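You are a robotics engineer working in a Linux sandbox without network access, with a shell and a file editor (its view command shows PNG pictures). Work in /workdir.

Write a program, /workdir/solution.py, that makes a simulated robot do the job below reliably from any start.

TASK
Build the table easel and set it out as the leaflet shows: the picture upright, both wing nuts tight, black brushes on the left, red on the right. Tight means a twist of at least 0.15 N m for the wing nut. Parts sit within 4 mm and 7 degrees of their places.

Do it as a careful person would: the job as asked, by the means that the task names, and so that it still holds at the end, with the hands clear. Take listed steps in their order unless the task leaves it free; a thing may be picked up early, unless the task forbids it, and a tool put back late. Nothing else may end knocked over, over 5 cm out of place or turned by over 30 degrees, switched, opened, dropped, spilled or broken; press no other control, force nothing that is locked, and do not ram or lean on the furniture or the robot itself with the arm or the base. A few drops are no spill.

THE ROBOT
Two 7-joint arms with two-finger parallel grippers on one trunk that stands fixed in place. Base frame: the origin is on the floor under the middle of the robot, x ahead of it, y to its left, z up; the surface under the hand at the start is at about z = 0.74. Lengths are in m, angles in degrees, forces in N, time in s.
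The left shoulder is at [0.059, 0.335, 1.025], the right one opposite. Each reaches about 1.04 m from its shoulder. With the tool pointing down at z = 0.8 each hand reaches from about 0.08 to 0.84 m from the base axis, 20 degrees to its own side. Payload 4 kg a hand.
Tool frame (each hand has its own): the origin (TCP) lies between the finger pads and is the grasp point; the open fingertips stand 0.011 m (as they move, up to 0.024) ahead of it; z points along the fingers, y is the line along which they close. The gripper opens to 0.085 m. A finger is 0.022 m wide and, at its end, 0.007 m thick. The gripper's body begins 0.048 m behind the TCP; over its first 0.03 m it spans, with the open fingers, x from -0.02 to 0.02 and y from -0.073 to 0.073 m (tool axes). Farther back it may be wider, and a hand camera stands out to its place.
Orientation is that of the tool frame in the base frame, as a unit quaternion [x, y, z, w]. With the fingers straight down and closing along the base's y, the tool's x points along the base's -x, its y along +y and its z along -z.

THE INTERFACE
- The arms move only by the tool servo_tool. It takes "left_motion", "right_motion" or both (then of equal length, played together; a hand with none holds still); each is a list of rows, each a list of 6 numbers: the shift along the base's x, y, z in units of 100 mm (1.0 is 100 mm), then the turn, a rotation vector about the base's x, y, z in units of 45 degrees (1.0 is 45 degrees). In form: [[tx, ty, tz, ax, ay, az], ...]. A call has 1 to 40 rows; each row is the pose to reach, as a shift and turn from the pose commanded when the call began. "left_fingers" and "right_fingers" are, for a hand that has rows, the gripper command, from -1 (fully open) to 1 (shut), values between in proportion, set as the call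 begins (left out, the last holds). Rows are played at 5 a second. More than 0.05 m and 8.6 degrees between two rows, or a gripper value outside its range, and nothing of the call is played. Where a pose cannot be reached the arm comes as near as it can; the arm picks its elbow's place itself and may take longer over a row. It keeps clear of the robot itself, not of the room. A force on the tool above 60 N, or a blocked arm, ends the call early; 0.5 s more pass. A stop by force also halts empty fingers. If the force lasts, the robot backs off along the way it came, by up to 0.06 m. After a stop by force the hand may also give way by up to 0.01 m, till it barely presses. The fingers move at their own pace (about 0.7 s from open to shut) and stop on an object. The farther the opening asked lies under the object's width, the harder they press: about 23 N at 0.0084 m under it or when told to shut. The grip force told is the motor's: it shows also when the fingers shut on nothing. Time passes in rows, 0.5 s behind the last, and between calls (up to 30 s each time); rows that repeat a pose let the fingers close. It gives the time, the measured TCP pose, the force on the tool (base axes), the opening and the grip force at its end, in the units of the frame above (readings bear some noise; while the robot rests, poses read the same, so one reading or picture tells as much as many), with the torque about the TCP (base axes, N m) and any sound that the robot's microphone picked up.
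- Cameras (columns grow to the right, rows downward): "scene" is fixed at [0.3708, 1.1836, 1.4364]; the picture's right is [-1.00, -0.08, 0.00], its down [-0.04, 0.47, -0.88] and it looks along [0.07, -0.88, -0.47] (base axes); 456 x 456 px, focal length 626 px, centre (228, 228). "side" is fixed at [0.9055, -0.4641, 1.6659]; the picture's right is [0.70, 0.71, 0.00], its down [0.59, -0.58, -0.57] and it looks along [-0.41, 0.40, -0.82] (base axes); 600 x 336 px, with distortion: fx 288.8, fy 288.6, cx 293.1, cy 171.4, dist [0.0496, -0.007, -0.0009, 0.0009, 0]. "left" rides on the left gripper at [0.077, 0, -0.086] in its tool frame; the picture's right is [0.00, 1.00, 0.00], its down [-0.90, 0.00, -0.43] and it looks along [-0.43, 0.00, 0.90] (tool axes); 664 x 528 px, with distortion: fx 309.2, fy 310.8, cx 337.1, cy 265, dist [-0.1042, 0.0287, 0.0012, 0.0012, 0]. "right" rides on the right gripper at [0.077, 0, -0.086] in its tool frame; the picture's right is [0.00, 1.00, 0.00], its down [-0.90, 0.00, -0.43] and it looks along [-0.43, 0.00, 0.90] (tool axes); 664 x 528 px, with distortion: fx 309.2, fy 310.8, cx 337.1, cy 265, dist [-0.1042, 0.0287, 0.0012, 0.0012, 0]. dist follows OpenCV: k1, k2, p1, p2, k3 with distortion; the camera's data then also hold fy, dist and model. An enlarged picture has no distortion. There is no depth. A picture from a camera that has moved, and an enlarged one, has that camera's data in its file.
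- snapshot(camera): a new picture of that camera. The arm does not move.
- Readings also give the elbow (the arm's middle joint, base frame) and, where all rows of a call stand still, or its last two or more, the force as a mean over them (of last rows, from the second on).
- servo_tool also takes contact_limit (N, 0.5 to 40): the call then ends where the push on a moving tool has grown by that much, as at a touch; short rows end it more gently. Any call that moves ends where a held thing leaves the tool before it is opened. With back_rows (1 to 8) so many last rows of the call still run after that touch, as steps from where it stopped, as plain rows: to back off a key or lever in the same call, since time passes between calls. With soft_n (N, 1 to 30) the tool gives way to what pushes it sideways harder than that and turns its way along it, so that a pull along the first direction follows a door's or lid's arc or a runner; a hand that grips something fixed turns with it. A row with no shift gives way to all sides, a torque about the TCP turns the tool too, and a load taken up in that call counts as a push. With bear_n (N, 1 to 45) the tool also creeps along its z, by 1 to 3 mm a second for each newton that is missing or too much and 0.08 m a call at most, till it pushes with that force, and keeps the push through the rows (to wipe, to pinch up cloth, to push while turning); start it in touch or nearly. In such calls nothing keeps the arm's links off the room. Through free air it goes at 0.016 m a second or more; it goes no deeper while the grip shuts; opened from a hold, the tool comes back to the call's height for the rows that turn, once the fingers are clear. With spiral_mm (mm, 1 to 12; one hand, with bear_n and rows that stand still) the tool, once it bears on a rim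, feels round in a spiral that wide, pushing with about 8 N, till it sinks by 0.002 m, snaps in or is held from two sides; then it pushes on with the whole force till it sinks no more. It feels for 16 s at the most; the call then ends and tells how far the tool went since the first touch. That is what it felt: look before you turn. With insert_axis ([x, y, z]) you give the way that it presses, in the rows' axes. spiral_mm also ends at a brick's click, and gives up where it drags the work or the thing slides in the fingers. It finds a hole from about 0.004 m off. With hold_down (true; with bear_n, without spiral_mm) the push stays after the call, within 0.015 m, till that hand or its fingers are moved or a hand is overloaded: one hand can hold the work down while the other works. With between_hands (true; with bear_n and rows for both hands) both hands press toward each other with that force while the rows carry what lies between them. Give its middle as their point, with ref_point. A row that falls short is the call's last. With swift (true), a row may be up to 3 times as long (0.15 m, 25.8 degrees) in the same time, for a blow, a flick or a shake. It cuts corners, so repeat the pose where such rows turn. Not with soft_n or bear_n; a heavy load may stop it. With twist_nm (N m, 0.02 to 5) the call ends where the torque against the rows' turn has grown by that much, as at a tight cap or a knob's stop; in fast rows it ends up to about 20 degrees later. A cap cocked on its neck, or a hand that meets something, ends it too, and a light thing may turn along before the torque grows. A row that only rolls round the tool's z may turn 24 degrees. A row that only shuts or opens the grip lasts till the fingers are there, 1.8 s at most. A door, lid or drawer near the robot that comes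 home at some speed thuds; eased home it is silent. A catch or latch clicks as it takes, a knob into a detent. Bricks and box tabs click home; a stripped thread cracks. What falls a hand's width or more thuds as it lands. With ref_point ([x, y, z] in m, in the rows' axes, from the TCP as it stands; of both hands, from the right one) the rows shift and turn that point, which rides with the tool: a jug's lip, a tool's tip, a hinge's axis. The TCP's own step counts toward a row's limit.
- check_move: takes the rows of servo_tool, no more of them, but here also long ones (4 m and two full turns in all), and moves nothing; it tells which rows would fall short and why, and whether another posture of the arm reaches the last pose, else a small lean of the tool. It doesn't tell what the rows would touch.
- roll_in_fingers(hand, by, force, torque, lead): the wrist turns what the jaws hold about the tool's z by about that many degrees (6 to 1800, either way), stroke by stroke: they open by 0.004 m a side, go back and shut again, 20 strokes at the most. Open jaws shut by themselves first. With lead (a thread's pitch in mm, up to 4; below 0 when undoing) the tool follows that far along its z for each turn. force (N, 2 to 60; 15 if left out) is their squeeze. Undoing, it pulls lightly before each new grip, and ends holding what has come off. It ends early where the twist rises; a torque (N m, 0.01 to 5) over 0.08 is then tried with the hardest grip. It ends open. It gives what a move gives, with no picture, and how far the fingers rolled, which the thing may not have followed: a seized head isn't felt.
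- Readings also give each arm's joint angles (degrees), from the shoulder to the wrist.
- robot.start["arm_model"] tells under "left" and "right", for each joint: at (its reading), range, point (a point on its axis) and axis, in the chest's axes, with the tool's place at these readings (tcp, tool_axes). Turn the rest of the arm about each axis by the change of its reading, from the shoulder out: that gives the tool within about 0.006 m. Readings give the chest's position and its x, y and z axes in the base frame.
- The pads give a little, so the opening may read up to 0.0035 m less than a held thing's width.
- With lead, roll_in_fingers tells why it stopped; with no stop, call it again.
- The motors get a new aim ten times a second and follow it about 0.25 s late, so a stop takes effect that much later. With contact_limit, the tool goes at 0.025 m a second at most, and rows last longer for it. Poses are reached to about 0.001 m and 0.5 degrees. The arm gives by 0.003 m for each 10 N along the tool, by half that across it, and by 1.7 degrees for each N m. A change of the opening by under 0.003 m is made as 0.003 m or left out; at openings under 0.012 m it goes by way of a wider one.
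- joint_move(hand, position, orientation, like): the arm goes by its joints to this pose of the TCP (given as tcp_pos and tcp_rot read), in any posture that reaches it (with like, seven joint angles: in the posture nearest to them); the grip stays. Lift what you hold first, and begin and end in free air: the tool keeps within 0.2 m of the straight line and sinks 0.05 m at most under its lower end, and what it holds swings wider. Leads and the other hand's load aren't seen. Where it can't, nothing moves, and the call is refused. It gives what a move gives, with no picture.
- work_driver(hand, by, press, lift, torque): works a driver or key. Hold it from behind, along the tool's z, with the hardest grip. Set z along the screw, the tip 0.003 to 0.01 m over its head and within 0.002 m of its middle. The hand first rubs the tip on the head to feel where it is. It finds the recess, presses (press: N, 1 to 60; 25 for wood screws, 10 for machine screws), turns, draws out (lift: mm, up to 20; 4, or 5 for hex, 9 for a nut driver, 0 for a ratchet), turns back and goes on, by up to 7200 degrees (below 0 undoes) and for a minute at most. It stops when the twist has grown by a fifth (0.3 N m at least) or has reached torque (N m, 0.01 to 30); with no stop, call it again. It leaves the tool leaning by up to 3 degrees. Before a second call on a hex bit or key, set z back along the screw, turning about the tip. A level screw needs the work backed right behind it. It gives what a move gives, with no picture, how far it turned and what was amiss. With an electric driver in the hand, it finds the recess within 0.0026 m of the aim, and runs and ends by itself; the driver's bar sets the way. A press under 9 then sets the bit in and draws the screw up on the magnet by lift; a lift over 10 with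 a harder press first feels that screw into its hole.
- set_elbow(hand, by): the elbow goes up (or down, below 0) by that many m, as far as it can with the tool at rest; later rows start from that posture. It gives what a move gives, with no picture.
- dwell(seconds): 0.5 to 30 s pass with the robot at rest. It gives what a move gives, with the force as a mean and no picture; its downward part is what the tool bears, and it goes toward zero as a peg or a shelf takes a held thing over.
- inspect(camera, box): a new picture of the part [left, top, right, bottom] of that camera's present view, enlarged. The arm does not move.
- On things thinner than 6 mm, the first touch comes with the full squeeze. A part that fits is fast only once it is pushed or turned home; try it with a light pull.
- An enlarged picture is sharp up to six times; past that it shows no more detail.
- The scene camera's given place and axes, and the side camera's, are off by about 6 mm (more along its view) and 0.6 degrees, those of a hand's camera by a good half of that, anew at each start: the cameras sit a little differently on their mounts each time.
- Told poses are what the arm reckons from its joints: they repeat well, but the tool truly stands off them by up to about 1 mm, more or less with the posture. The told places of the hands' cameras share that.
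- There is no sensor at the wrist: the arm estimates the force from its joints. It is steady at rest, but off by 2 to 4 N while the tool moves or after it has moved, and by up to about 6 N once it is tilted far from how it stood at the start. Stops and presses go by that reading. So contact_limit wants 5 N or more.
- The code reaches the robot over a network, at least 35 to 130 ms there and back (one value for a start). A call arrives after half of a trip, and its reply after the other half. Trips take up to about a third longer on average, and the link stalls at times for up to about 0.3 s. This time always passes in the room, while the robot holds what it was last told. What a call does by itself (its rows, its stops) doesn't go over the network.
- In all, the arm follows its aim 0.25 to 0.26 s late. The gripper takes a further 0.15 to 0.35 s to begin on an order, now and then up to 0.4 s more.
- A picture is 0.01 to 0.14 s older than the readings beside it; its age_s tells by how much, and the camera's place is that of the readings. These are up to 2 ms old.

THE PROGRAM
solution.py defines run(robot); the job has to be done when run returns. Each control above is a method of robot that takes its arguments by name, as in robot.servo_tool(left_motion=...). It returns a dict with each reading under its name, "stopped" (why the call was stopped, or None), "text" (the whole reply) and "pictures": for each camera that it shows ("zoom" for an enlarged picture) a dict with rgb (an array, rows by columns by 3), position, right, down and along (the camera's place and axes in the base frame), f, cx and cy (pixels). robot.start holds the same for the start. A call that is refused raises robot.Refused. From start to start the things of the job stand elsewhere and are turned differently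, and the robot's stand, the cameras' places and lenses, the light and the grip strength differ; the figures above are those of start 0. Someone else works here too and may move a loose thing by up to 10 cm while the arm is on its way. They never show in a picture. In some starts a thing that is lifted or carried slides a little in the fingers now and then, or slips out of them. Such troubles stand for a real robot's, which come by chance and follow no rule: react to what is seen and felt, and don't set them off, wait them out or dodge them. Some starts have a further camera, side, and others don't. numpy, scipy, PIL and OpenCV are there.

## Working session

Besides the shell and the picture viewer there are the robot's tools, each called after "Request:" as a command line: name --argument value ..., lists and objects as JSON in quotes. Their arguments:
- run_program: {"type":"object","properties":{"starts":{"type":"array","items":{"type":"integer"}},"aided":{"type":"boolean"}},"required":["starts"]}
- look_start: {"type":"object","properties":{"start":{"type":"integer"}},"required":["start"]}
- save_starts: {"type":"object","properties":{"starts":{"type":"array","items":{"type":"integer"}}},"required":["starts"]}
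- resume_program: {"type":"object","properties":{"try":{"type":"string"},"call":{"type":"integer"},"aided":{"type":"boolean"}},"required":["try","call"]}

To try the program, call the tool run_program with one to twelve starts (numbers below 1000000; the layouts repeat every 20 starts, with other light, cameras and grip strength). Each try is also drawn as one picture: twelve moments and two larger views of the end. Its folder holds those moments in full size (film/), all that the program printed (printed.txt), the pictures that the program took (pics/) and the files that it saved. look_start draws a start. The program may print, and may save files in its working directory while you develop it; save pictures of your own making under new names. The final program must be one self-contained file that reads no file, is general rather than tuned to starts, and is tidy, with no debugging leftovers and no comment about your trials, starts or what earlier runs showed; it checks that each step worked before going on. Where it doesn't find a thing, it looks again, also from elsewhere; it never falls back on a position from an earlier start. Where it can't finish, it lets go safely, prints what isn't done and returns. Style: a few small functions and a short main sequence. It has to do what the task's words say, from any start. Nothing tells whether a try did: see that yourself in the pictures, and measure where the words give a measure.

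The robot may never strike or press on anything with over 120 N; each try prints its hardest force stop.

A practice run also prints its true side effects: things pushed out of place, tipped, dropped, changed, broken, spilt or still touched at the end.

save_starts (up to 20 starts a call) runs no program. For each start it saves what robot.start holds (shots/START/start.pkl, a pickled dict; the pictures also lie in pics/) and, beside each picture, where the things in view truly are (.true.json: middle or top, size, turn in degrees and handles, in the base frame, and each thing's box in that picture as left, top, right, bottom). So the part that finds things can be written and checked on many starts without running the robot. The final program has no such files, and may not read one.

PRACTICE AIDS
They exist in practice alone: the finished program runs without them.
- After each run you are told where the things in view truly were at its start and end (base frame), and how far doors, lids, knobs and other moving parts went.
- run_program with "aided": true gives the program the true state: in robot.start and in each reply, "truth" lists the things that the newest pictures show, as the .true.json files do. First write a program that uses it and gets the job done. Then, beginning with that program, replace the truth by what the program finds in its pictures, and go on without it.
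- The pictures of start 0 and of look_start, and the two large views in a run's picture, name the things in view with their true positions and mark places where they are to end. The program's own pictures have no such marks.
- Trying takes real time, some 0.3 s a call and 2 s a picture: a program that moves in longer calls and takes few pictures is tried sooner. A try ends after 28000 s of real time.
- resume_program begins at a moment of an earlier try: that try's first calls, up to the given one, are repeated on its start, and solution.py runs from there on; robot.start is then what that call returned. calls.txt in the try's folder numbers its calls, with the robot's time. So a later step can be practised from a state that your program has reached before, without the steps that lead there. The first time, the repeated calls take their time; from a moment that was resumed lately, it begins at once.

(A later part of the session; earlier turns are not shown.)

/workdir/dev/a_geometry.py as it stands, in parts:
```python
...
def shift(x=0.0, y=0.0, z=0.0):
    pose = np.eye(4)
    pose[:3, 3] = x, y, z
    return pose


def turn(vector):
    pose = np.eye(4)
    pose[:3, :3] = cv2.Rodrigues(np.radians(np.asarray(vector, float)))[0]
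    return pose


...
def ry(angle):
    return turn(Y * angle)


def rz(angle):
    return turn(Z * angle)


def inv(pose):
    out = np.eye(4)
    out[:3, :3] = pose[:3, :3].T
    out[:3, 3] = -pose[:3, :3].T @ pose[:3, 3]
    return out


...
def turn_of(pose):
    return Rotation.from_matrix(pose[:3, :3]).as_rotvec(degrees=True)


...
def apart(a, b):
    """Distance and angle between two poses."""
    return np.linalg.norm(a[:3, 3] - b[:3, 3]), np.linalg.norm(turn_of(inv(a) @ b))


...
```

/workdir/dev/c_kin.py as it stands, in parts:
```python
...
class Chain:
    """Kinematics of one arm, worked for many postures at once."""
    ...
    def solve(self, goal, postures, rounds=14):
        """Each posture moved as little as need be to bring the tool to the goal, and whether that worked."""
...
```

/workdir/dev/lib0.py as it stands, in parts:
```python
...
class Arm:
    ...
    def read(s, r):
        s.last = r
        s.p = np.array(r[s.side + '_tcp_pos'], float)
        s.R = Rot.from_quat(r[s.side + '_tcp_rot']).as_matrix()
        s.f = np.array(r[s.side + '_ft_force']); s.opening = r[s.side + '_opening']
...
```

```bash
cd /workdir; cat dev/dim_base.py dev/dim_left.py dev/dim_right.py; ls shots/0 shots/0/pics start0/pics; ls runs/006_start0; cat shots/0/pics/*scene*.true.json | head -c 3500
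```

```text
exec(open('/workdir/dev/tools.py').read())
mounts={'left':np.zeros(6),'right':np.zeros(6)}
L,V=load_survey('dev/survey0.pkl',mounts)
def build(p):
    s=Shape(0.01); g=type('G',(),p)
    s.block((-g.hx,-g.hy,0),(g.hx,g.hy,g.top))
    E=shift(g.sx*MM,0,g.sz*MM)@ry(g.lean)
    s.block((-g.bf,-g.by,-45),(g.bb,g.by,0),E)
    for k in (1,-1):
        s.square(0,k*g.sy,0,g.ss,E)
        s.block((g.hx0,k*g.hyc-g.hw,g.top),(g.hx1,k*g.hyc+g.hw,g.hz))
        s.ring(g.h0,k*g.hyc,g.hz,g.hr); s.ring(g.h1,k*g.hyc,g.hz,g.hr)
        s.ring(g.rx,k*g.ry,g.rz,g.ri); s.ring(g.rx,k*g.ry,g.rz,g.ro)
        s.outline([(g.px-g.pw,k*g.pe,g.pz),(g.px-g.pw,k*g.pl,g.pz),(g.px+g.pw,k*g.pl,g.pz),(g.px+g.pw,k*g.pe,g.pz),(g.px+g.pw+g.pt,k*g.pe,g.pz),(g.px+g.pw+g.pt,k*(g.pl+g.pt),g.pz),(g.px-g.pw-g.pt,k*(g.pl+g.pt),g.pz),(g.px-g.pw-g.pt,k*g.pe,g.pz)],count=6)
    return [(s,shift(g.x*MM,g.y*MM,(740+g.z)*MM)@rz(g.yaw))]
p=dict(x=531,y=49,z=0,yaw=4,hx=100,hy=150,top=18,sx=58,sz=55,lean=11,bf=20,bb=20,by=85,sy=60,ss=19,hx0=0,hx1=90,hyc=128,hw=14,hz=54,h0=18,h1=72,hr=5.5,rx=-62,ry=112,rz=26,ri=23,ro=26,px=-62,pw=24,pe=20,pl=56,pz=24,pt=3)
for h,vs in (('left',V[0:12]),('right',V[27:35])):
    coarse_mount(vs[::2],*build(p)[0],mounts[h])
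    fit_dims(vs,build,p,['x','y','yaw'],[mounts[h]],reaches=(3,3,2),quiet=True)
vs=V[0:12]+V[27:35]
p=fit_dims(vs,build,p,[k for k in p if k not in('z','hx','hy','sy','by')],list(mounts.values()),reaches=(2,2,1.5,1.5),quiet=True)
vs=vs[1::2]
p=fit_dims(vs,build,p,[k for k in p if k not in('z','hx','hy')],list(mounts.values()),reaches=(2,1.5,1,1,.7),per_view=.5) if p.update(hx=100,hy=150) is None else 0
print(fit_dims.own.std(0))
pickle.dump(mounts,open('dev/mounts0.pkl','wb'))
sheet([draw(vs[i],build(p)) for i in (0,4)],2)
exec(open('/workdir/dev/tools.py').read())
mounts=pickle.load(open('dev/mounts0.pkl','rb'))
L,V=load_survey('dev/survey0.pkl',mounts)
import json
def from_run(run,n,h):
    j=json.load(open(f'runs/{run}/pics/{n}.json')); j['rgb']=cv2.imread(f'runs/{run}/pics/{n}.png')[:,:,::-1]
    v=View(j,mounts[h]); T=v.told@inv(shift(.077,0,-.086)@turn([-19.93,-19.93,88.4])); v.screens=grip_boxes().boxes_at(T); return v
vs=V[15:27]+[from_run('004_start0',n,'left') for n in ('043_left','045_left','048_left','049_zoom','051_zoom','040_left')]
def build(p):
    g=type('G',(),p); A=shift(g.x*MM,g.y*MM,.74)@rz(g.yaw); out=[]
    s=Shape(.01); s.outline([(g.t0,-g.tw,g.tz),(g.t1,-g.tw,g.tz),(g.t1,g.tw,g.tz),(g.t0,g.tw,g.tz)]); s.outline([(g.t0+g.tt,-g.tw+g.tt,g.tz),(g.t1-g.tt,-g.tw+g.tt,g.tz),(g.t1-g.tt,g.tw-g.tt,g.tz),(g.t0+g.tt,g.tw-g.tt,g.tz)])
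    s.block((g.ux-g.uw,-g.ul,6),(g.ux+g.uw,g.ul,g.uz))
    for k in(1,-1): s.block((g.fx0,k*g.fy-g.fw,6),(g.fx1,k*g.fy+g.fw,g.fz))
    out.append((s,A))
    s=Shape(.01); s.block((-24,-95,0),(24,95,g.lt)); s.block((-24,-95,g.lt),(-24+g.lw,95,g.lh))
    for k in(1,-1): s.square(g.lx,k*60,g.lt,g.ls)
    out.append((s,A@shift(0,0,.006)))
    s=Shape(.01); s.block((-24,-85,g.b0),(24,85,g.b1),foot=True)
    for k in(1,-1): s.square(g.bx,k*60,g.b1,g.bs)
    out.append((s,A@shift(g.bX*MM,0,0)))
    s=Shape(.01); s.block((-12,-80,g.r0),(12,80,g.r1),foot=True)
    for k in(1,-1): s.ring(g.rx,k*60,g.r1,g.rr)
    out.append((s,A@shift(g.rX*MM,0,0)))
    s=Shape(.01); s.block((-6,-74,0),(6,74,g.ph)); out.append((s,A@shift(g.pX*MM,0,.006)))
    for k in(1,-1):
        s=Shape(.01); s.block((-g.us,-g.us,g.uz-6),(g.us,g.us,g.u1)); s.outline([(-g.uc,-g.uc,g.u2),(g.uc,-g.uc,g.u2),(g.uc,g.uc,g.u2),(-g.uc,g.uc,g.u2)],face=-X,count=6); s.rod((0,0,g.u2+2),(0,0,222),g.sr)
        s.ring(0,0,0,g.hr,frame=shift(-9*MM,0,g.hz*MM)@ry(-90))
        out.append((s,A@shift(g.ux*MM,k*.06,.006)))
    return out
p=dict(x=549,y=364,yaw=1,t0=-165,t1=133,tw=114,tt=4,tz=11,ux=107.5,uw=16,ul=85,uz=30,fx0=40,fx1=48,fy=50,fw=12,fz=22,lt=16,lw=4,lh=23,lx=8,ls=19,b0=15,b1=29,bx=8,bs=19,bX=-65,r0=13,r1=23,rx=0,rr=3.6,rX=-128,ph=105,pX=55,us=9,u1=201,u2=204,uc=7,sr=2.8,hr=3.2,hz=48)
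p=fit_dims(vs,build,p,['x','y','yaw'],reaches=(3,2),quiet=True)
p=fit_dims(vs,build,p,list(p),reaches=(4,3,2,1.5,1,1),per_view=.3)
sheet([draw(vs[i],build(p)) for i in (1,14,15,17)],2)
exec(open('/workdir/dev/tools.py').read())
mounts=pickle.load(open('dev/mounts0.pkl','rb'))
L,V=load_survey('dev/survey0.pkl',mounts)
v=from_run('004_start0','049_zoom',mounts['left']); U=shift(.5486,.364,.746)@rz(.83)@shift(.108,-.06,0)
for d,px in ((-9,[(283,281),(417,282)]),(-7,[(297,314),(406,314)]),(-1.5,[(343,499),(325,484),(366,484)])): print(hit(v,px,U@shift(d*MM,0,0)@ry(90))[:,:2])
pr=np.array([v.rgb[y,int(358-(y-320)*13/165)-8:int(358-(y-320)*13/165)+8].mean() for y in range(320,480)]); f=np.abs(np.fft.rfft((pr-pr.mean())*np.hanning(160),4096)); k=f[150:].argmax()+150; print('pitch',4096/k*abs(np.diff(hit(v,[(358,320),(345,480)],U@shift(-.003,0,0)@ry(90))[:,0]))/160)
vs=V[35:55]+[from_run('004_start0',n,mounts['right']) for n in ('015_zoom','016_zoom','017_zoom','024_zoom','025_zoom')]
def build(p):
    g=type('G',(),p); A=shift(g.x*MM,g.y*MM,.74)@rz(g.yaw); out=[]
    s=Shape(.01); s.outline([(g.t0,-g.tw,g.tz),(g.t1,-g.tw,g.tz),(g.t1,g.tw,g.tz),(g.t0,g.tw,g.tz)]); s.outline([(g.t0+g.tt,-g.tw+g.tt,g.tz),(g.t1-g.tt,-g.tw+g.tt,g.tz),(g.t1-g.tt,g.tw-g.tt,g.tz),(g.t0+g.tt,g.tw-g.tt,g.tz)])
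    s.block((g.ux-g.uw,-g.ul,6),(g.ux+g.uw,g.ul,g.uz))
    for y in (75,25):
        for k in (1,-1): s.outline([(g.c0,y+k*g.ci,g.cz),(g.c1,y+k*g.ci,g.cz),(g.c1,y+k*g.co,g.cz),(g.c0,y+k*g.co,g.cz)],count=8)
    out.append((s,A))
    s=Shape(.01); s.block((-23,-55,0),(23,55,g.pz)); out.append((s,A@shift(0,0,.006)))
    for y in (75,25):
        s=Shape(); s.rod((g.g0+3,0,0),(g.g1-2,0,0),g.gr); s.ring(0,0,0,g.gr-.3,frame=shift(g.g1*MM,0,0)@ry(90),wall=True); s.solid((g.g0,-5,-5),(g.g1,5,5)); out.append((s,A@shift(0,y*MM,g.gz*MM)))
    for y in (-25,-75):
        s=Shape(); s.ring(0,0,0,g.wo); s.ring(0,0,0,g.wi); out.append((s,A@shift(g.wx*MM,y*MM,g.wz*MM)))
    for y in (75,25,-25,-75):
        s=Shape(); s.rod((0,0,35),(0,0,60),g.r0,g.r1); s.rod((0,0,60),(0,0,85),g.r1,g.r2); s.rod((0,0,85),(0,0,110),g.r2,g.r3); s.ring(0,0,0,g.r4,face=-Z,frame=shift(z=g.fz*MM),wall=True); out.append((s,A@shift(g.ux*MM,y*MM,.006)))
    return out
p=dict(x=541,y=-240,yaw=0,t0=-156,t1=144,tw=115,tt=5,tz=10,ux=117,uw=13,ul=100,uz=36,c0=-61,c1=-37,ci=3.3,co=7,cz=24,pz=16,g0=-78,g1=-62,gr=7,gz=21,wo=9,wi=3.4,wx=-61,wz=17,r0=4.5,r1=4.7,r2=5,r3=5,r4=4.5,fz=114)
p=fit_dims(vs,build,p,['x','y','yaw'],reaches=(3,2),quiet=True)
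p=fit_dims(vs,build,p,list(p),reaches=(4,3,2,1.5,1,1,.7),per_view=.3)
sheet([draw(vs[i],build(p)) for i in (17,20,21,23)],2,560)
ims=[]
for i in (55,57,59,61):
    u,w=V[i].project(np.array([.485,-.478,.747])).astype(int); ims.append(cv2.resize(np.ascontiguousarray(V[i].rgb[w-40:w+40,u-45:u+45,::-1]),None,fx=3,fy=3,interpolation=cv2.INTER_CUBIC))
F=shift(.485,-.48,.749)
sheet([ortho(V[56],F,(-20,20),(-20,25),.1),ortho(V[55],F,(-20,20),(-25,25),.1),ortho(V[60],F,(-20,20),(-20,25),.1)],3,out='/tmp/b.png')
shots/0:
pics
start.pkl

shots/0/pics:
000_left.json
000_left.png
000_left.true.json
000_right.json
000_right.png
000_right.true.json
000_scene.json
000_scene.png
000_scene.true.json
000_side.json
000_side.png
000_side.true.json

start0/pics:
000_left.json
000_left.png
000_right.json
000_right.png
000_scene.json
000_scene.png
000_side.json
000_side.png
calls.txt
film
film.png
grip.pkl
pics
printed.txt
solution.py
{"time_s": 0.0, "things": [{"name": "easel base", "centre": [0.531, 0.049, 0.77], "size": [0.3, 0.2, 0.059], "yaw": -86.0, "tilt": 0, "foot_top_z": [0.74, 0.799], "box": [133, 210, 238, 302]}, {"name": "easel upright", "centre": [0.656, 0.425, 0.859], "size": [0.018, 0.018, 0.226], "yaw": -89.0, "tilt": 0, "foot_top_z": [0.746, 0.972], "box": [61, 256, 89, 369]}, {"name": "ledge peg", "centre": [0.484, -0.165, 0.761], "size": [0.014, 0.014, 0.042], "yaw": -90.0, "tilt": 90, "foot_top_z": [0.754, 0.768], "box": [211, 207, 229, 213]}, {"name": "steel washer", "centre": [0.48, -0.265, 0.756], "size": [0.018, 0.018, 0.002], "yaw": -90.0, "tilt": 0, "foot_top_z": [0.755, 0.757]}, {"name": "blue water pot", "centre": [0.358, -0.309, 0.761], "size": [0.044, 0.044, 0.042], "yaw": 43.0, "tilt": 0, "foot_top_z": [0.74, 0.782], "box": [264, 176, 281, 198]}, {"name": "easel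 upright", "centre": [0.657, 0.305, 0.859], "size": [0.018, 0.018, 0.226], "yaw": -89.0, "tilt": 0, "foot_top_z": [0.746, 0.972], "box": [82, 218, 106, 323]}, {"name": "ledge peg", "centre": [0.484, -0.215, 0.761], "size": [0.014, 0.014, 0.042], "yaw": -90.0, "tilt": 90, "foot_top_z": [0.754, 0.768], "box": [213, 198, 230, 204]}, {"name": "steel washer", "centre": [0.48, -0.315, 0.756], "size": [0.018, 0.018, 0.002], "yaw": -90.0, "tilt": 0, "foot_top_z": [0.755, 0.757]}, {"name": "blue water pot", "centre": [0.731, -0.359, 0.761], "size": [0.044, 0.044, 0.042], "yaw": 106.0, "tilt": 0, "foot_top_z": [0.74, 0.782], "box": [126, 165, 143, 185]}, {"name": "easel ledge", "centre": [0.549, 0.364, 0.757], "size": [0.19, 0.048, 0.023], "yaw": -89.0, "tilt": 0, "foot_top_z": [0.746, 0.769], "box": [130, 312, 177, 396]}, {"name": "painted landscape block", "centre": [0.604, 0.364, 0.798], "size": [0.148, 0.012, 0.105], "yaw": -89.0, "tilt": 0, "foot_top_z": [0.746, 0.851], "box": [105, 279, 135, 385]}, {"name": "easel clamp bar", "centre": [0.484, 0.363, 0.758], "size": [0.17, 0.048, 0.021], "yaw": -89.0, "tilt": 0, "foot_top_z": [0.748, 0.769], "box": [173, 316, 212, 392]}, {"name": "easel head rail", "centre": [0.421, 0.362, 0.758], "size": [0.16, 0.024, 0.01], "yaw": -89.0, "tilt": 0, "foot_top_z": [0.753, 0.763], "box": [222, 322, 241, 389]}, {"name": "four well china palette", "centre": [0.541, -0.24, 0.754], "size": [0.11, 0.046, 0.016], "yaw": -90.0, "tilt": 0, "foot_top_z": [0.746, 0.762], "box": [188, 187, 211, 211]}, {"name": "black mop paintbrush", "centre": [0.658, -0.165, 0.83], "size": [0.012, 0.012, 0.168], "yaw": -90.0, "tilt": 0, "foot_top_z": [0.746, 0.914], "box": [142, 149, 150, 203]}, {"name": "black mop paintbrush", "centre": [0.658, -0.265, 0.83], "size":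 [0.012, 0.012, 0.168], "yaw": -90.0, "tilt": 0, "foot_top_z": [0.746, 0.914], "box": [150, 135, 157, 186]}]}
```

View /workdir/start0/pics/000_scene.png

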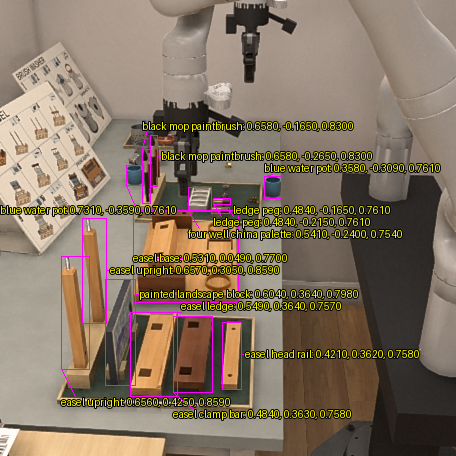

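View /workdir/start0/pics/000_right.png

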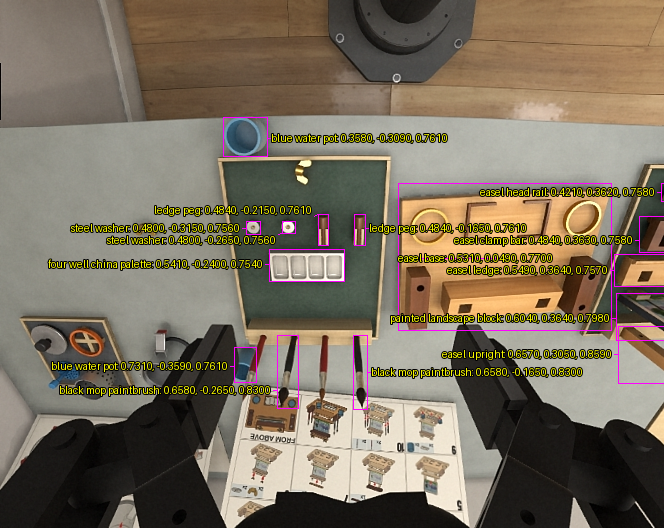

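View /workdir/start0/pics/000_left.png

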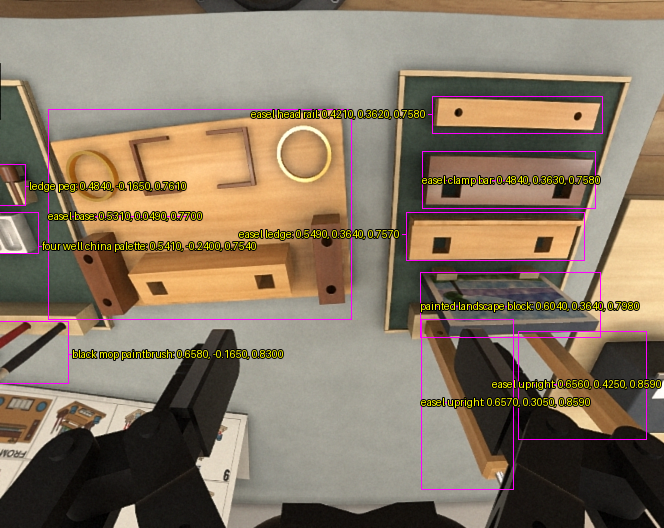

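```bash
cd /workdir; grep -h -i -A3 "check" runs/*/printed.txt | head -30 | cut -c1-600; echo ----; head -c 3000 runs/006_start0/printed.txt; echo ----; head -20 runs/006_start0/calls.txt | cut -c1-200; python3 -c "
import pickle
s=pickle.load(open('shots/0/start.pkl','rb'))
print(s.keys()); print(s['arm_model']['left'])"; sed -n '/^def run/,$p' solution.py | head -70
```

```text
----
jm [  8.  32. -48.  78.  24.  80. 125.] [ 1. -1.  1.  0. -1. -0.  1.] 0.4 t 2.0 0.02 [-0.5  0.1  0. ]
jm [-0.5  0.1  0. ] [0. 0. 0.] cam [-0.1  0.9  0.3] [1.1 0.1 0.6] [0.06, -0.07, -0.03]
dwell [-0.5  0.   0.1] [ 0.11 -0.11  0.  ] cam [-0.1  0.7  0.2] [ 0.8 -0.1  0.8] [0.08, -0.12, -0.03]
dwell [-0.5  0.   0.1] [ 0.11 -0.11  0.  ] cam [-0.1  0.7  0.2] [ 0.7 -0.1  0.8] [0.09, -0.12, -0.03]
corr [ 0.7  0.1 -0.2] [0.11 0.   0.  ] cam [1.  0.8 0.2] [ 1.  -0.3  0.3] [0.12, -0.09, -0.04]
corr [-0.5 -0.2 -0.2] [ 0.11 -0.11  0.  ] cam [-0.1  0.7  0.1] [ 2.  -0.2 -0.5] [0.09, 0.08, -0.04]
corr [-0.1 -0.3  0.3] [-0.34  0.23  0.  ] cam [0.7 1.  0.9] [ 1.7  0.5 -0.4] [-0.06, 0.03, -0.02]
[0.0003, 0, 0] [ 0.  -0.4  0.3] [-0.34  0.23  0.  ] cam [0.7 0.9 1. ] [ 1.8  0.5 -0.6] [-0.06, 0.04, -0.01]
[0.0003, 0, 0] [ 1.  -0.1  0.3] [-0.34  0.23  0.  ] cam [2.1 1.2 0.9] [ 1.2  0.2 -0.8] [-0.08, 0.0, 0.01]
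[-0.0006, 0, 0] [-0.2 -0.3  0.4] [-0.34  0.23  0.  ] cam [0.7 1.1 1. ] [ 0.7 -0.3  0.3] [0.01, -0.11, 0.03]
[0, 0.0003, 0] [0.  0.9 0.5] [-0.34  0.23  0.  ] cam [0.6 2.1 0.9] [ 0.5 -0.6  0.2] [0.06, -0.15, 0.08]
[0, 0, -0.02] [ -0.1   0.2 -19.8] [-0.34  0.23  0.  ] cam [  0.9   1.5 -19.2] [ 0.7  0.7 -1.2] [-0.14, -0.15, 0.05]
jm [-31.  33. -22. 111. -60.  73. -41.] [ 1. -0.  2.  0. -1.  1.  0.] 1.0 t 22.4 0.02 [ 0.   0.5 -0.3]
open -1 0.0853 0.1
open -0.13 0.0481 0.0
open 0.58 0.0181 0.1
open 1 0.0 17.6
jm [ 10.  31. -44.  79.  21.  79.  37.] [ 1. -0.  2.  0. -1. -0.  1.] 0.2 t 5.3 0.02 [-0.2  0.   0. ]
t 0.7999999999999972
open 1 0.0
t 1.2000000000000028
open 0.58 0.0181
t 1.2999999999999972
open -0.13 0.0481
t 1.6000000000000014
open -1 0.0848
jm [-56.  30. -92.  99.  31.  84. 139.] [ 0.  0. -0. -0.  0.  0. -0.] 1.1 t 6.0 0.02 [0.2 0.2 0.2]
jm [  20.   45.  -19.   79. -150.  -49.  -54.] [-1.  0. -2. -0.  1. -1. -1.] 1.2 t 34.2 0.01 [-0.1  0.5 -0.3]
[-0.9 -1.5 -1.2]
[0.6112 0.0546 0.7902] [8.8 0.1 3.7] None
[0.5882 0.0529 0.7933] [8.5 1.2 6.1] None
[0.5649 0.0509 0.7942] [10.7  0.5  7.7] None
[0.5387 0.049  0.7931] [9.5 0.3 9.2] None
----
1 2.0 s joint_move
2 2.0 s snapshot
3 3.1 s dwell
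4 3.2 s snapshot
5 4.3 s dwell
6 4.4 s snapshot
7 5.2 s servo_tool
8 5.2 s snapshot
9 6.0 s servo_tool
10 6.1 s snapshot
11 6.9 s servo_tool
12 7.0 s snapshot
13 7.8 s servo_tool
14 7.8 s snapshot
15 8.6 s servo_tool
16 8.7 s snapshot
17 9.5 s servo_tool
18 9.6 s snapshot
19 10.4 s servo_tool
20 10.5 s snapshot
dict_keys(['stopped', 'text', 'time', 'left_tcp_pos', 'left_tcp_rot', 'left_ft_force', 'left_ft_torque', 'left_opening', 'left_gripper_force', 'left_joint angles', 'left_elbow', 'right_tcp_pos', 'right_tcp_rot', 'right_ft_force', 'right_ft_torque', 'right_opening', 'right_gripper_force', 'right_joint angles', 'right_elbow', 'chest position', 'chest axes', 'pictures', 'arm_model'])
{'at': [-7.44, 29.51, -39.36, 84.03, 19.09, 73.26, 146.24], 'range': [[-175.0, 175.0], [-126.0, 126.0], [-175.0, 175.0], [2.0, 145.0], [-175.0, 175.0], [-117.0, 117.0], [-175.0, 175.0]], 'point': [[0.06, 0.33, -0.1284], [0.0593, 0.3353, 0.0], [0.1613, 0.3551, 0.1831], [0.2612, 0.3631, 0.3681], [0.4242, 0.2469, 0.31], [0.5085, 0.1903, 0.2795], [0.5084, 0.1903, 0.112]], 'axis': [[0.0, 0.0, -1.0], [-0.1294, 0.9916, 0.0], [0.4885, 0.0638, 0.8702], [0.4472, 0.8381, -0.3124], [0.796, -0.5322, -0.2883], [0.556, 0.8312, 0.0008], [0.0002, 0.0008, -1.0]], 'slides': [False, False, False, False, False, False, False], 'tcp': [0.5084, 0.1904, -0.03], 'tool_axes': [[-1.0, 0.0003, -0.0002], [0.0003, 1.0, 0.0008], [0.0002, 0.0008, -1.0]]}
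def run(robot):
    LOG=[]
    R = Arm(robot, 'right'); L = Arm(robot, 'left'); C={h:Chain(robot.start,h) for h in('left','right')}
    def jm(A,T):
        t=time.process_time(); q,c=C[A.side].postures_for([T],A.last[A.side+'_joint angles']); t=time.process_time()-t
        t0=A.last['time']
        r=robot.joint_move(hand=A.side,position=list(T[:3,3]),orientation=list(Rotation.from_matrix(T[:3,:3]).as_quat()),like=list(q[0])); A.read(r)
        print('jm',np.round(q[0]),np.round(r[A.side+'_joint angles']-q[0]),c[0].round(1),'t',round(r['time']-t0,1),round(t,2),np.round((A.p-T[:3,3])*1000,1))
    def cam(A,n=''):
        p=robot.snapshot(camera=A.side)['pictures'][A.side]; LOG.append((n,A.side,{k:v for k,v in A.last.items() if k!='pictures'},p)); return p
    def show(A,n,T):
        p=cam(A); print(n,np.round((A.p-T[:3,3])*1000,1),np.round(Rot.from_matrix(A.R@T[:3,:3].T).as_rotvec(degrees=True),2),'cam',np.round((p['position']-carry(T,CAM))*1000,1),A.f,A.last[A.side+'_ft_torque'])
    T=shift(.45,-.05,1.02)@R4(0,0,0); jm(R,T); show(R,'jm',T)
    for i in range(2): R.read(robot.dwell(seconds=0.5)); show(R,'dwell',T)
    for i in range(3): R.go(T[:3,3],T[:3,:3]); show(R,'corr',T)
    for d in ([.0003,0,0],[.0003,0,0],[-.0006,0,0],[0,.0003,0],[0,0,-.02]):
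        R.go(R.p+d); show(R,str(d),T)
    R.go(T[:3,3],T[:3,:3])
    jm(L,shift(.45,.17,1.0)@R4(-90,-64.5,0)@turn(Z*180)@shift(0,0,0)) if False else None
    jm(L,shift(.45,.15,1.03)@R4(-90,-70,0))
    for g in (-1,-.13,.58,1):
        r=R.go(grip=g); r=robot.servo_tool(right_motion=[[0]*6]*4); R.read(r); print('open',g,R.opening,r['right_gripper_force']); cam(L,'side'); cam(R,'own')
    jm(R,shift(.45,-.05,1.02)@R4(-90,0,0))
    for g in (1,.58,-.13,-1):
        r=robot.servo_tool(right_motion=[[0]*6],right_fingers=g); print('t',r['time']-R.last['time']); R.read(r); print('open',g,R.opening); cam(L,'front')
    jm(R,shift(.4,-.3,1.05)@R4(0,0,0))
    # drag the base
    B=shift(.5309,.0492,.74)@turn(Z*4)
    T=B@shift(.087,0,.045)@R4(0,-15,0)
    jm(L,shift(0,0,.08)@T)
    L.go(T[:3,3]+[.012,0,0],T[:3,:3]); print(L.f)
    for i in range(4):
        r=L.go(L.p+B[:3,:3]@[-.025,0,0],step=.005); print(L.p,L.f,r.get('sound'))
    L.go(L.p+[0.01,0,0.1])
    pickle.dump(LOG,open('grip.pkl','wb'))
```

```bash
cd /workdir; cat > /tmp/t.py <<'EOF'

import pickle
def tool_of(rd,s):
    T=shift(*rd[s+'_tcp_pos']); T[:3,:3]=Rotation.from_quat(rd[s+'_tcp_rot']).as_matrix(); return T
DOWN=ry(180)
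def run(robot):
    LOG=[]; last=robot.start
    C={h:Chain(robot.start,h) for h in ('left','right')}
    rng=np.random.default_rng(1)
    def rows(a,b,n): 
        d=b[:3,3]-a[:3,3]; w=turn_of(b@inv(a))
        return [list(np.r_[d*10,w/45]*(i+1)/n) for i in range(n)]
    print(robot.check_move(left_motion=[[1,0,0,0,0,0],[5,0,0,0,0,0]]))
    print(robot.check_move(left_motion=[[0,0,0,0,0,1],[0,0,0,0,0,2]])['text'])
    print(robot.check_move(left_motion=[[0,0,0,0,0,-1],[0,0,0,0,0,-2]])['text'])
    for it in range(22):
        goal={}
        for h,sg in (('left',1),('right',-1)):
            T0=tool_of(last,h)
            for k in range(300):
                az=rng.uniform(-80,80); 
                T=shift(rng.uniform(.35,.72),sg*rng.uniform(.16,.42),rng.uniform(1.08,1.12))@rz(az)@ry(-rng.uniform(0,60))@rz(-az)@rz(rng.uniform(-180,180))@DOWN
                if apart(T,T0)[1]>110: continue
                q=np.array([last[h+'_joint angles']]); ok=True
                for r in rows(T0,T,8):
                    P=turn(np.array(r[3:])*45)@T0; P[:3,3]=T0[:3,3]+np.array(r[:3])/10
                    q,o=C[h].solve(P,q); ok&=bool(o[0]) and np.minimum(q-C[h].low,C[h].high-q).min()>10 and q[0,5]>15 and abs(q[0,6])<160
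                if ok: goal[h]=T; break
            else: goal[h]=T0
        n=int(max(max(np.ceil(apart(tool_of(last,h),goal[h])[0]/.045),np.ceil(apart(tool_of(last,h),goal[h])[1]/8)) for h in goal))
        parts=1 if it%2 else 3
        for p in range(parts):
            m=max(1,int(np.ceil(n/parts)))+1
            a={h+'_motion':[[v/(parts-p) for v in r] for r in rows(tool_of(last,h),goal[h],m)] for h in goal}
            r=robot.servo_tool(**a); LOG.append((last,a,r)); 
            if r['stopped']: print(r['stopped'])
            last=r
        if it in (3,9):
            for k in range(2):
                a={h+'_motion':[[0]*6]*6 for h in goal}; r=robot.servo_tool(**a); LOG.append((last,a,r)); last=r
    print(last['text'])
    pickle.dump([({k:v for k,v in a.items() if k!='pictures'},b,c) for a,b,c in LOG],open('walk.pkl','wb'))
EOF
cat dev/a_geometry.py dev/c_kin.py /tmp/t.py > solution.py
```

```text
(no output)
```

Request:
run_program --starts '[0]'

```text
start 0: the program ran to its end; ended at 100 s after 51 calls; force stops 0; side effects: none; picture: runs/007_start0/film.png
truly, at the start (base frame, m): easel base middle [0.531, 0.049, 0.77], turned -86.0 degrees; easel upright middle [0.656, 0.425, 0.859], turned -89.0 degrees; ledge peg middle [0.484, -0.165, 0.761], turned -90.0 degrees; steel washer middle [0.48, -0.265, 0.756], turned -90.0 degrees; blue water pot middle [0.358, -0.309, 0.761], turned 43.0 degrees; easel upright middle [0.657, 0.305, 0.859], turned -89.0 degrees; ledge peg middle [0.484, -0.215, 0.761], turned -90.0 degrees; steel washer middle [0.48, -0.315, 0.756], turned -90.0 degrees; blue water pot middle [0.731, -0.359, 0.761], turned 106.0 degrees; easel ledge middle [0.549, 0.364, 0.757], turned -89.0 degrees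; painted landscape block middle [0.604, 0.364, 0.798], turned -89.0 degrees; easel clamp bar middle [0.484, 0.363, 0.758], turned -89.0 degrees; easel head rail middle [0.421, 0.362, 0.758], turned -89.0 degrees; four well china palette middle [0.541, -0.24, 0.754], turned -90.0 degrees; black mop paintbrush middle [0.658, -0.165, 0.83], turned -90.0 degrees; black mop paintbrush middle [0.658, -0.265, 0.83], turned -90.0 degrees
truly, at the end (base frame, m): easel base middle [0.531, 0.049, 0.77], turned -86.0 degrees; easel upright middle [0.656, 0.425, 0.859], turned -89.0 degrees; ledge peg middle [0.484, -0.165, 0.761], turned -90.0 degrees; steel washer middle [0.48, -0.265, 0.756], turned -90.0 degrees; blue water pot middle [0.358, -0.309, 0.761], turned 43.0 degrees; easel upright middle [0.657, 0.305, 0.859], turned -89.0 degrees; ledge peg middle [0.484, -0.215, 0.761], turned -90.0 degrees; steel washer middle [0.48, -0.315, 0.756], turned -90.0 degrees; blue water pot middle [0.731, -0.359, 0.761], turned 106.0 degrees; easel ledge middle [0.549, 0.364, 0.757], turned -89.0 degrees; painted landscape block middle [0.604, 0.364, 0.798], turned -89.0 degrees; easel clamp bar middle [0.484, 0.363, 0.758], turned -89.0 degrees; easel head rail middle [0.421, 0.362, 0.758], turned -89.0 degrees; four well china palette middle [0.541, -0.24, 0.754], turned -90.0 degrees; black mop paintbrush middle [0.658, -0.165, 0.83], turned -90.0 degrees; black mop paintbrush middle [0.658, -0.265, 0.83], turned -90.0 degrees
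{'stopped': None, 'text': 'left hand would fall short: row 2 (row 2: joint 4 at its end (1 is at the shoulder); short by 0.281 m and 0.0 degrees; no clear posture reaches the last pose from here)', 'left hand would fall short': 'row 2 (row 2: joint 4 at its end (1 is at the shoulder); short by 0.281 m and 0.0 degrees; no clear posture reaches the last pose from here)', 'pictures': {}}
every row is in reach
left hand would fall short: row 2 (row 2: joint 6, 7 at its end (1 is at the shoulder); short by 0.002 m and 19.0 degrees; another posture of the arm reaches the last pose)
time: 100.0
left_tcp_pos: [0.5064, 0.2985, 1.0976]
left_tcp_rot: [0.005, 0.951, -0.259, 0.166]
left_ft_force: [-0.7, -0.2, 2.6]
left_ft_torque: [0.28, 0.07, 0.18]
left_opening: 0.0853
left_gripper_force: 0.0
left_joint angles: [16.4, 10.7, 43.2, 98.6, -44.9, 74.5, -140.4]
left_elbow: [0.1409, 0.3141, 1.4368]
right_tcp_pos: [0.604, -0.2445, 1.1038]
right_tcp_rot: [0.851, 0.371, 0.294, 0.228]
right_ft_force: [-0.7, 0.9, -0.5]
right_ft_torque: [0.08, -0.46, 0.02]
right_opening: 0.0853
right_gripper_force: 0.0
right_joint angles: [148.4, -16.4, 115.4, 102.8, 60.9, 49.9, -14.0]
right_elbow: [0.1639, -0.3771, 1.4299]
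left joints allow a turn about the tool's z of: [320.0, -40.0]
right joints allow a turn about the tool's z of: [170.0, -200.0]
chest position: [-0.0, -0.0001, 1.0247]
chest axes: [[1.0, 0.0001, 0.0], [-0.0001, 1.0, 0.0], [0.0, 0.0, 1.0]]
```

```bash
cd /workdir; cat > /tmp/w.py <<'EOF'
exec(open('dev/tools.py').read()); exec(open('dev/c_kin.py').read())
L=pickle.load(open('runs/007_start0/walk.pkl','rb')); S=pickle.load(open('shots/0/start.pkl','rb'))
C={h:Chain(S,h) for h in('left','right')}
np.set_printoptions(precision=0)
for h in C:
  print(h)
  for a,m,b in L[:46]:
    T0=tool_of(a,h); q=np.array([a[h+'_joint angles']])
    for r in m[h+'_motion']:
        P=turn(np.array(r[3:])*45)@T0; P[:3,3]=T0[:3,3]+np.array(r[:3])/10
        q,o=C[h].solve(P,q)
    q1=np.array(b[h+'_joint angles']); d,an=apart(P,tool_of(b,h))
    print(len(m[h+'_motion']),round(b['time']-a['time'],1),q1,q1-q[0],round(d*1000,1),round(an,1),b[h+'_elbow'][1:])
EOF
python3 /tmp/w.py
```

```text
left
3 1.6 [ -3.  21. -35.  91.  28.  71. 136.] [-0.  0. -0. -0. -0. -0.  0.] 0.9 0.2 [0.3441, 1.4181]
3 1.2 [  4.  16. -32.  97.  41.  71. 122.] [ 0.  0. -0.  0.  0.  0. -1.] 0.8 0.4 [0.329, 1.4301]
3 1.2 [  9.  14. -29. 104.  55.  74. 108.] [-0. -0. -0.  0.  0. -0.  0.] 0.9 0.4 [0.3199, 1.4341]
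13 3.5 [-12. -10.  -8. 113.   5.  47.  90.] [ 1.  0.  1. -0. -0.  0.  0.] 0.6 0.3 [0.3201, 1.439]
5 1.7 [-14.  -4. -26. 111.  28.  50.  44.] [ 1.  0.  1. -0.  0.  0. -0.] 0.4 0.2 [0.3269, 1.444]
5 1.6 [ -6.   7. -34. 105.  45.  65.   4.] [ 1. -0.  1.  0.  0. -0. -0.] 0.5 0.2 [0.3409, 1.443]
5 1.6 [  4.  19. -34.  95.  51.  83. -20.] [-1.  0. -2. -0.  0.  1. -1.] 0.9 0.2 [0.327, 1.4241]
14 3.5 [  1.  21. -18.  82.  40.  73. -98.] [-0.  0. -0. -0.  0. -0. -0.] 1.3 0.2 [0.334, 1.4181]
6 1.8 [  1.  21. -18.  82.  40.  73. -98.] [-0. -0. -0.  0.  0. -0.  0.] 0.1 0.1 [0.334, 1.4181]
6 1.8 [  1.  21. -18.  82.  40.  73. -98.] [ 0. -0. -0. -0. -0.  0.  0.] 0.0 0.0 [0.334, 1.4181]
6 1.9 [ -1.  26. -22.  73.  41.  81. -62.] [ 0. -0.  1.  0. -0. -1.  0.] 0.6 0.4 [0.3389, 1.403]
6 1.9 [ -1.  32. -27.  64.  47.  90. -29.] [-0.  0. -1.  0.  1.  0. -1.] 0.7 0.2 [0.3399, 1.383]
6 1.9 [  1.  37. -30.  57.  53.  96.   6.] [ 0. -0.  1.  0. -0. -0.  0.] 0.5 0.1 [0.3319, 1.3631]
14 3.5 [ -6.  19. -27.  83.  23.  52. -81.] [ 1. -0.  1.  0. -0. -0.  0.] 0.9 0.1 [0.3501, 1.4242]
6 1.8 [-13.  20. -34.  81.  25.  58. -55.] [-1.  0. -2. -0.  1.  0. -1.] 0.7 0.1 [0.368, 1.4199]
6 2.1 [-16.  22. -38.  80.  28.  63. -30.] [ 0. -0.  0. -0. -1.  0.  0.] 0.3 0.3 [0.3779, 1.417]
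6 1.8 [-17.  22. -41.  81.  32.  66.  -7.] [ 1. -0.  1. -0. -0.  0.  0.] 0.7 0.3 [0.3829, 1.416]
10 2.8 [-51.   9. -48.  91.  -3.  81.  20.] [-1. -0. -1.  0.  0. -0. -0.] 0.9 0.3 [0.3801, 1.4408]
5 1.7 [-51.   7. -49.  93. -10.  79.  21.] [ 1.  0.  1. -0.  0.  0. -0.] 0.6 0.3 [0.3701, 1.443]
5 1.5 [-51.   5. -49.  97. -17.  75.  21.] [ 1. -0.  1. -0. -0. -0. -0.] 0.5 0.5 [0.3601, 1.444]
5 1.6 [-51.   3. -50. 100. -25.  71.  24.] [ 0. -0.  1. -0. -0.  0.  0.] 0.6 0.2 [0.349, 1.4449]
9 2.7 [-69. -14. -25. 117. -44.  73.  45.] [-0. -0. -0.  0. -0. -0.  0.] 0.5 0.4 [0.2368, 1.433]
6 1.8 [-69. -14. -25. 117. -44.  73.  45.] [ 0.  0. -0. -0.  0. -0. -0.] 0.4 0.2 [0.2368, 1.433]
6 1.7 [-69. -14. -25. 117. -44.  73.  45.] [-0. -0.  0.  0. -0. -0.  0.] 0.0 0.0 [0.2368, 1.433]
6 2.0 [-66.  -8. -37. 109. -36.  68.  29.] [ 1.  0.  1.  0. -0. -0.  0.] 0.7 0.3 [0.2739, 1.4409]
6 1.8 [-59.   2. -49.  98. -19.  65.   7.] [ 1. -0.  1.  0. -0. -0.  0.] 0.6 0.4 [0.3419, 1.4451]
6 1.8 [-45.  14. -53.  86.  -0.  70. -14.] [-1.  1. -2. -0.  1. -0. -1.] 0.8 0.2 [0.4051, 1.4339]
13 4.0 [-46.  12. -50.  90. -12.  68. -29.] [ 0. -0.  1.  0. -1.  0.  1.] 1.7 0.2 [0.397, 1.4371]
5 2.5 [-27.  13. -50.  88.  13.  65. -34.] [ 1. -0.  1.  0. -0. -0.  0.] 0.6 0.2 [0.3771, 1.4361]
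5 1.6 [ -9.  15. -47.  90.  39.  64. -38.] [ 1.  0.  1. -0. -0.  0.  0.] 0.6 0.3 [0.3541, 1.4319]
5 1.6 [  4.  19. -46.  96.  65.  65. -42.] [-1.  0. -1.  0.  0.  0.  0.] 1.0 0.3 [0.328, 1.4252]
13 3.9 [-48.   2. -17. 127. -59.  78.  58.] [ 4. -0.  4. -0. -0.  0. -0.] 1.0 0.3 [0.3428, 1.445]
5 1.8 [-41.   9. -20. 106. -42.  75.  59.] [ 0.  0.  1.  0. -0.  0.  0.] 0.6 0.3 [0.376, 1.441]
5 1.6 [-34.  15. -21.  89. -23.  75.  62.] [ 0.  0.  0. -0.  0.  0. -0.] 0.6 0.1 [0.3941, 1.432]
5 1.6 [-27.  20. -21.  78.  -5.  71.  72.] [ 0.  0.  0. -0.  0.  0. -0.] 0.4 0.3 [0.3968, 1.422]
11 3.0 [-19.  10. -14.  93. -25.  63.   1.] [ 0. -0.  0.  0.  0. -1. -0.] 0.9 0.5 [0.358, 1.44]
5 1.8 [-12.   8. -10.  94. -20.  55. -35.] [ 0. -0.  0.  0. -0. -0. -0.] 0.4 0.3 [0.3471, 1.4419]
5 1.5 [ -3.   9.  -7.  92.  -8.  53. -77.] [ 0.  0.  0. -0. -1.  0.  0.] 0.8 0.4 [0.338, 1.4411]
5 1.6 [   8.   13.   -2.   83.    3.   60. -118.] [ 1.  0.  0. -0.  0.  0.  0.] 0.9 0.6 [0.3231, 1.4351]
14 3.9 [  1.  -4.  28. 114. -33.  46.  33.] [17. -1. 16.  0.  1. -0. -1.] 0.9 0.2 [0.336, 1.445]
5 1.7 [  4.  -1.  22. 108. -28.  54.   6.] [-0.  0. -0. -0.  0.  0. -0.] 0.8 0.3 [0.336, 1.4459]
5 1.8 [  8.   3.  19. 102. -31.  61. -13.] [-0. -0. -0.  0. -0. -0.  0.] 0.2 0.1 [0.3328, 1.4451]
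5 1.7 [ 10.   7.  16.  99. -38.  66. -29.] [-0. -0. -0.  0.  0. -0. -0.] 0.6 0.3 [0.326, 1.442]
12 3.2 [  16.   40.   32.   44.  -36.   90. -127.] [ 0.  0.  2.  0. -1.  0.  0.] 1.0 0.2 [0.2601, 1.3469]
5 1.7 [  20.   38.   38.   49.  -28.   86. -134.] [ 0. -0. -0.  1.  0. -0. -0.] 0.7 0.1 [0.247, 1.356]
5 1.6 [  23.   39.   45.   52.  -20.   83. -142.] [-0. -0. -0.  0.  0. -0.  0.] 0.6 0.2 [0.233, 1.3509]
right
3 1.6 [-11.  22. -43.  76.  17.  85. 138.] [ 0.  0.  0. -0.  0.  0. -0.] 0.3 0.3 [-0.3679, 1.4151]
3 1.2 [ -7.  30. -38.  64.  22.  88. 130.] [-0. -0. -0.  0. -0. -0.  0.] 0.4 0.3 [-0.3611, 1.393]
3 1.2 [ -1.  38. -32.  47.  26.  93. 123.] [ 0.  0.  0. -0.  0.  0. -0.] 0.7 0.4 [-0.341, 1.3569]
13 3.5 [ -3. -12. -34. 125.  51.  65. 116.] [ 1. -0.  1.  0.  0. -0. -0.] 0.8 0.1 [-0.3318, 1.4358]
5 1.7 [ -5. -12. -18. 114.  26.  64. 128.] [ 1. -0.  1. -0.  0. -0.  0.] 1.0 0.3 [-0.3279, 1.4359]
5 1.6 [ -8. -10.  -1. 108.   1.  67. 139.] [ 0.  0.  0.  0.  0. -0. -0.] 0.7 0.3 [-0.3251, 1.4401]
5 1.6 [-15.  -4.  14. 108. -22.  74. 149.] [ 0. -0.  0.  0. -0. -0.  0.] 0.6 0.3 [-0.3279, 1.445]
14 3.5 [ -3.  22.   6.  76. -14.  58. 145.] [-0.  0. -1. -1.  1.  0. -1.] 0.8 0.5 [-0.343, 1.4149]
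6 1.8 [ -3.  22.   6.  76. -14.  58. 145.] [-0. -0. -0.  0. -0. -0.  0.] 0.6 0.2 [-0.3429, 1.4151]
6 1.8 [ -3.  22.   6.  76. -14.  58. 145.] [ 0.  0. -0. -0.  0.  0.  0.] 0.1 0.0 [-0.3429, 1.4151]
6 1.9 [ 10.  19.  12.  79.  -9.  62. 107.] [-1. -0. -1.  0.  0.  0. -0.] 1.7 0.1 [-0.3119, 1.423]
6 1.9 [20. 18. 15. 79. -7. 68. 71.] [-1.  0. -1. -0.  0. -0.  0.] 1.9 0.3 [-0.2912, 1.426]
6 1.9 [28. 16. 18. 79. -9. 73. 38.] [-0. -0. -1. -0.  1. -0. -1.] 0.8 0.3 [-0.278, 1.428]
14 3.5 [ 49.  14.  26.  84.  16.  78. -36.] [-1.  0. -1. -0.  0.  0.  0.] 0.7 0.3 [-0.2549, 1.4329]
6 1.8 [ 38.   4.  25. 100.  10.  49.   4.] [-0. -0. -0.  0.  0. -0. -0.] 0.9 0.3 [-0.317, 1.4451]
6 2.1 [ -2.   8.   8. 102. -36.  44.  85.] [-18.  -0. -21.  -1.   4.  -2.  -3.] 0.8 0.5 [-0.337, 1.4421]
6 1.8 [-23.  25.  -1.  84. -50.  70. 130.] [-4.  0. -5. -0.  2. -2. -1.] 1.2 0.2 [-0.404, 1.4059]
10 2.8 [44. 24. 31. 70.  4. 85. 32.] [12.  1. 20.  0. -9. -1.  7.] 0.8 0.1 [-0.214, 1.4079]
5 1.7 [ 22.  24.  29.  67. -21.  86.  41.] [-0.  0. -1. -0.  1.  0. -0.] 1.1 0.3 [-0.271, 1.4069]
5 1.5 [ -0.  30.  25.  65. -45.  92.  46.] [-0. -0. -1.  0.  0. -0. -0.] 0.3 0.2 [-0.3361, 1.388]
5 1.6 [-16.  39.  22.  65. -67.  98.  46.] [ 0.  0.  1. -0. -0.  1.  0.] 1.4 0.2 [-0.4071, 1.351]
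9 2.7 [ 28.  36.  34.  50. -19.  97.  27.] [ 0.  0.  0.  0. -0. -0. -0.] 0.9 0.3 [-0.217, 1.362]
6 1.8 [ 28.  36.  34.  50. -19.  97.  27.] [-0.  0. -0. -0. -0.  0.  0.] 0.2 0.1 [-0.2179, 1.3618]
6 1.7 [ 28.  36.  34.  50. -19.  97.  27.] [-0.  0. -0.  0. -0. -0.  0.] 0.1 0.0 [-0.2179, 1.3618]
6 2.0 [38. 12. 29. 87. -9. 66. 50.] [-1. -0. -1.  0.  0. -0. -0.] 1.1 0.2 [-0.2811, 1.436]
6 1.8 [ 39.  -8.  26. 110. -12.  47.  82.] [-1. -0. -0.  0. -1. -0.  1.] 0.7 0.3 [-0.3711, 1.4419]
6 1.8 [ 54. -27.  38. 125. -15.  40. 116.] [ 3. -1.  1.  0.  3. -1. -3.] 0.2 0.6 [-0.4842, 1.4029]
13 4.0 [ 34.  28.  54.  80. -50.  84.  56.] [-0. -0. -1. -0.  0. -0. -1.] 1.5 0.2 [-0.2259, 1.3948]
5 2.5 [ 39.  30.  58.  76. -45.  83.  36.] [-1. -0. -1.  0.  0. -1.  0.] 1.1 0.4 [-0.203, 1.3868]
5 1.6 [ 42.  35.  64.  68. -42.  89.  16.] [ 0.  0.  1. -0. -0.  1. -0.] 0.4 0.3 [-0.1719, 1.3648]
5 1.6 [ 40.  42.  66.  57. -40.  98.  -1.] [-0. -0. -1. -0.  1. -0.  0.] 0.6 0.5 [-0.155, 1.336]
13 3.9 [ 79. -12.  65. 104.  14.  78.  12.] [-3.  1. -2.  0. -1. -1.  1.] 0.5 0.6 [-0.414, 1.4371]
5 1.8 [68. 16. 71. 90. -5. 78. 58.] [-2. -1. -4. -0.  2. -0. -2.] 1.2 0.3 [-0.22, 1.4271]
5 1.6 [58. 27. 61. 77. -5. 77. 80.] [-0.  0.  0.  0. -0. -0.  0.] 0.4 0.2 [-0.1699, 1.3981]
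5 1.6 [ 51.  34.  53.  65.  -2.  73. 101.] [ 0.  0.  0. -0. -0. -0. -0.] 0.9 0.2 [-0.148, 1.3709]
11 3.0 [ 62.  27.  73.  80. -16.  80.  43.] [ 1.  0.  1.  0. -0. -0. -0.] 0.7 0.4 [-0.1622, 1.3981]
5 1.8 [ 54.  19.  70.  87. -31.  76.  39.] [-1. -0. -1. -1.  0.  0. -0.] 1.2 0.3 [-0.22, 1.4209]
5 1.5 [ 48.  13.  69. 102. -50.  70.  42.] [ 1.  0.  1.  0. -0. -0.  0.] 0.4 0.2 [-0.263, 1.433]
5 1.6 [ 36.  12.  66. 119. -76.  69.  54.] [-1. -0. -1.  0.  0. -1.  0.] 0.7 0.2 [-0.281, 1.435]
14 3.9 [ 52.   2.  27. 116.  54.  73. -29.] [-5. -0. -5. -0. -0. -0.  0.] 0.5 0.5 [-0.321, 1.4449]
5 1.7 [ 52.  -9.  27. 119.  55.  54. -14.] [-1.  1. -1. -0. -0.  0. -0.] 0.4 0.7 [-0.3829, 1.441]
5 1.8 [ 65. -17.  50. 120.  41.  30.  19.] [ 3. -1.  2.  0.  2.  1. -1.] 0.7 0.6 [-0.443, 1.428]
5 1.7 [ 97. -39.  74. 114.  37.  29.  46.] [ 0. -0. -0.  0.  1.  0. -1.] 0.7 0.3 [-0.5849, 1.357]
12 3.2 [153. -36. 108.  90.  71.  50.  76.] [ 0. -0. -1. -0.  1.  1. -1.] 1.0 0.3 [-0.4282, 1.368]
5 1.7 [151. -23. 115. 103.  77.  48.  38.] [-1. -1. -2.  0.  0.  0. -0.] 0.9 0.3 [-0.3941, 1.414]
5 1.6 [156. -16. 122. 108.  76.  58.  10.] [ 1.  0.  1. -0. -0. -0. -0.] 0.4 0.2 [-0.3631, 1.4301]
```

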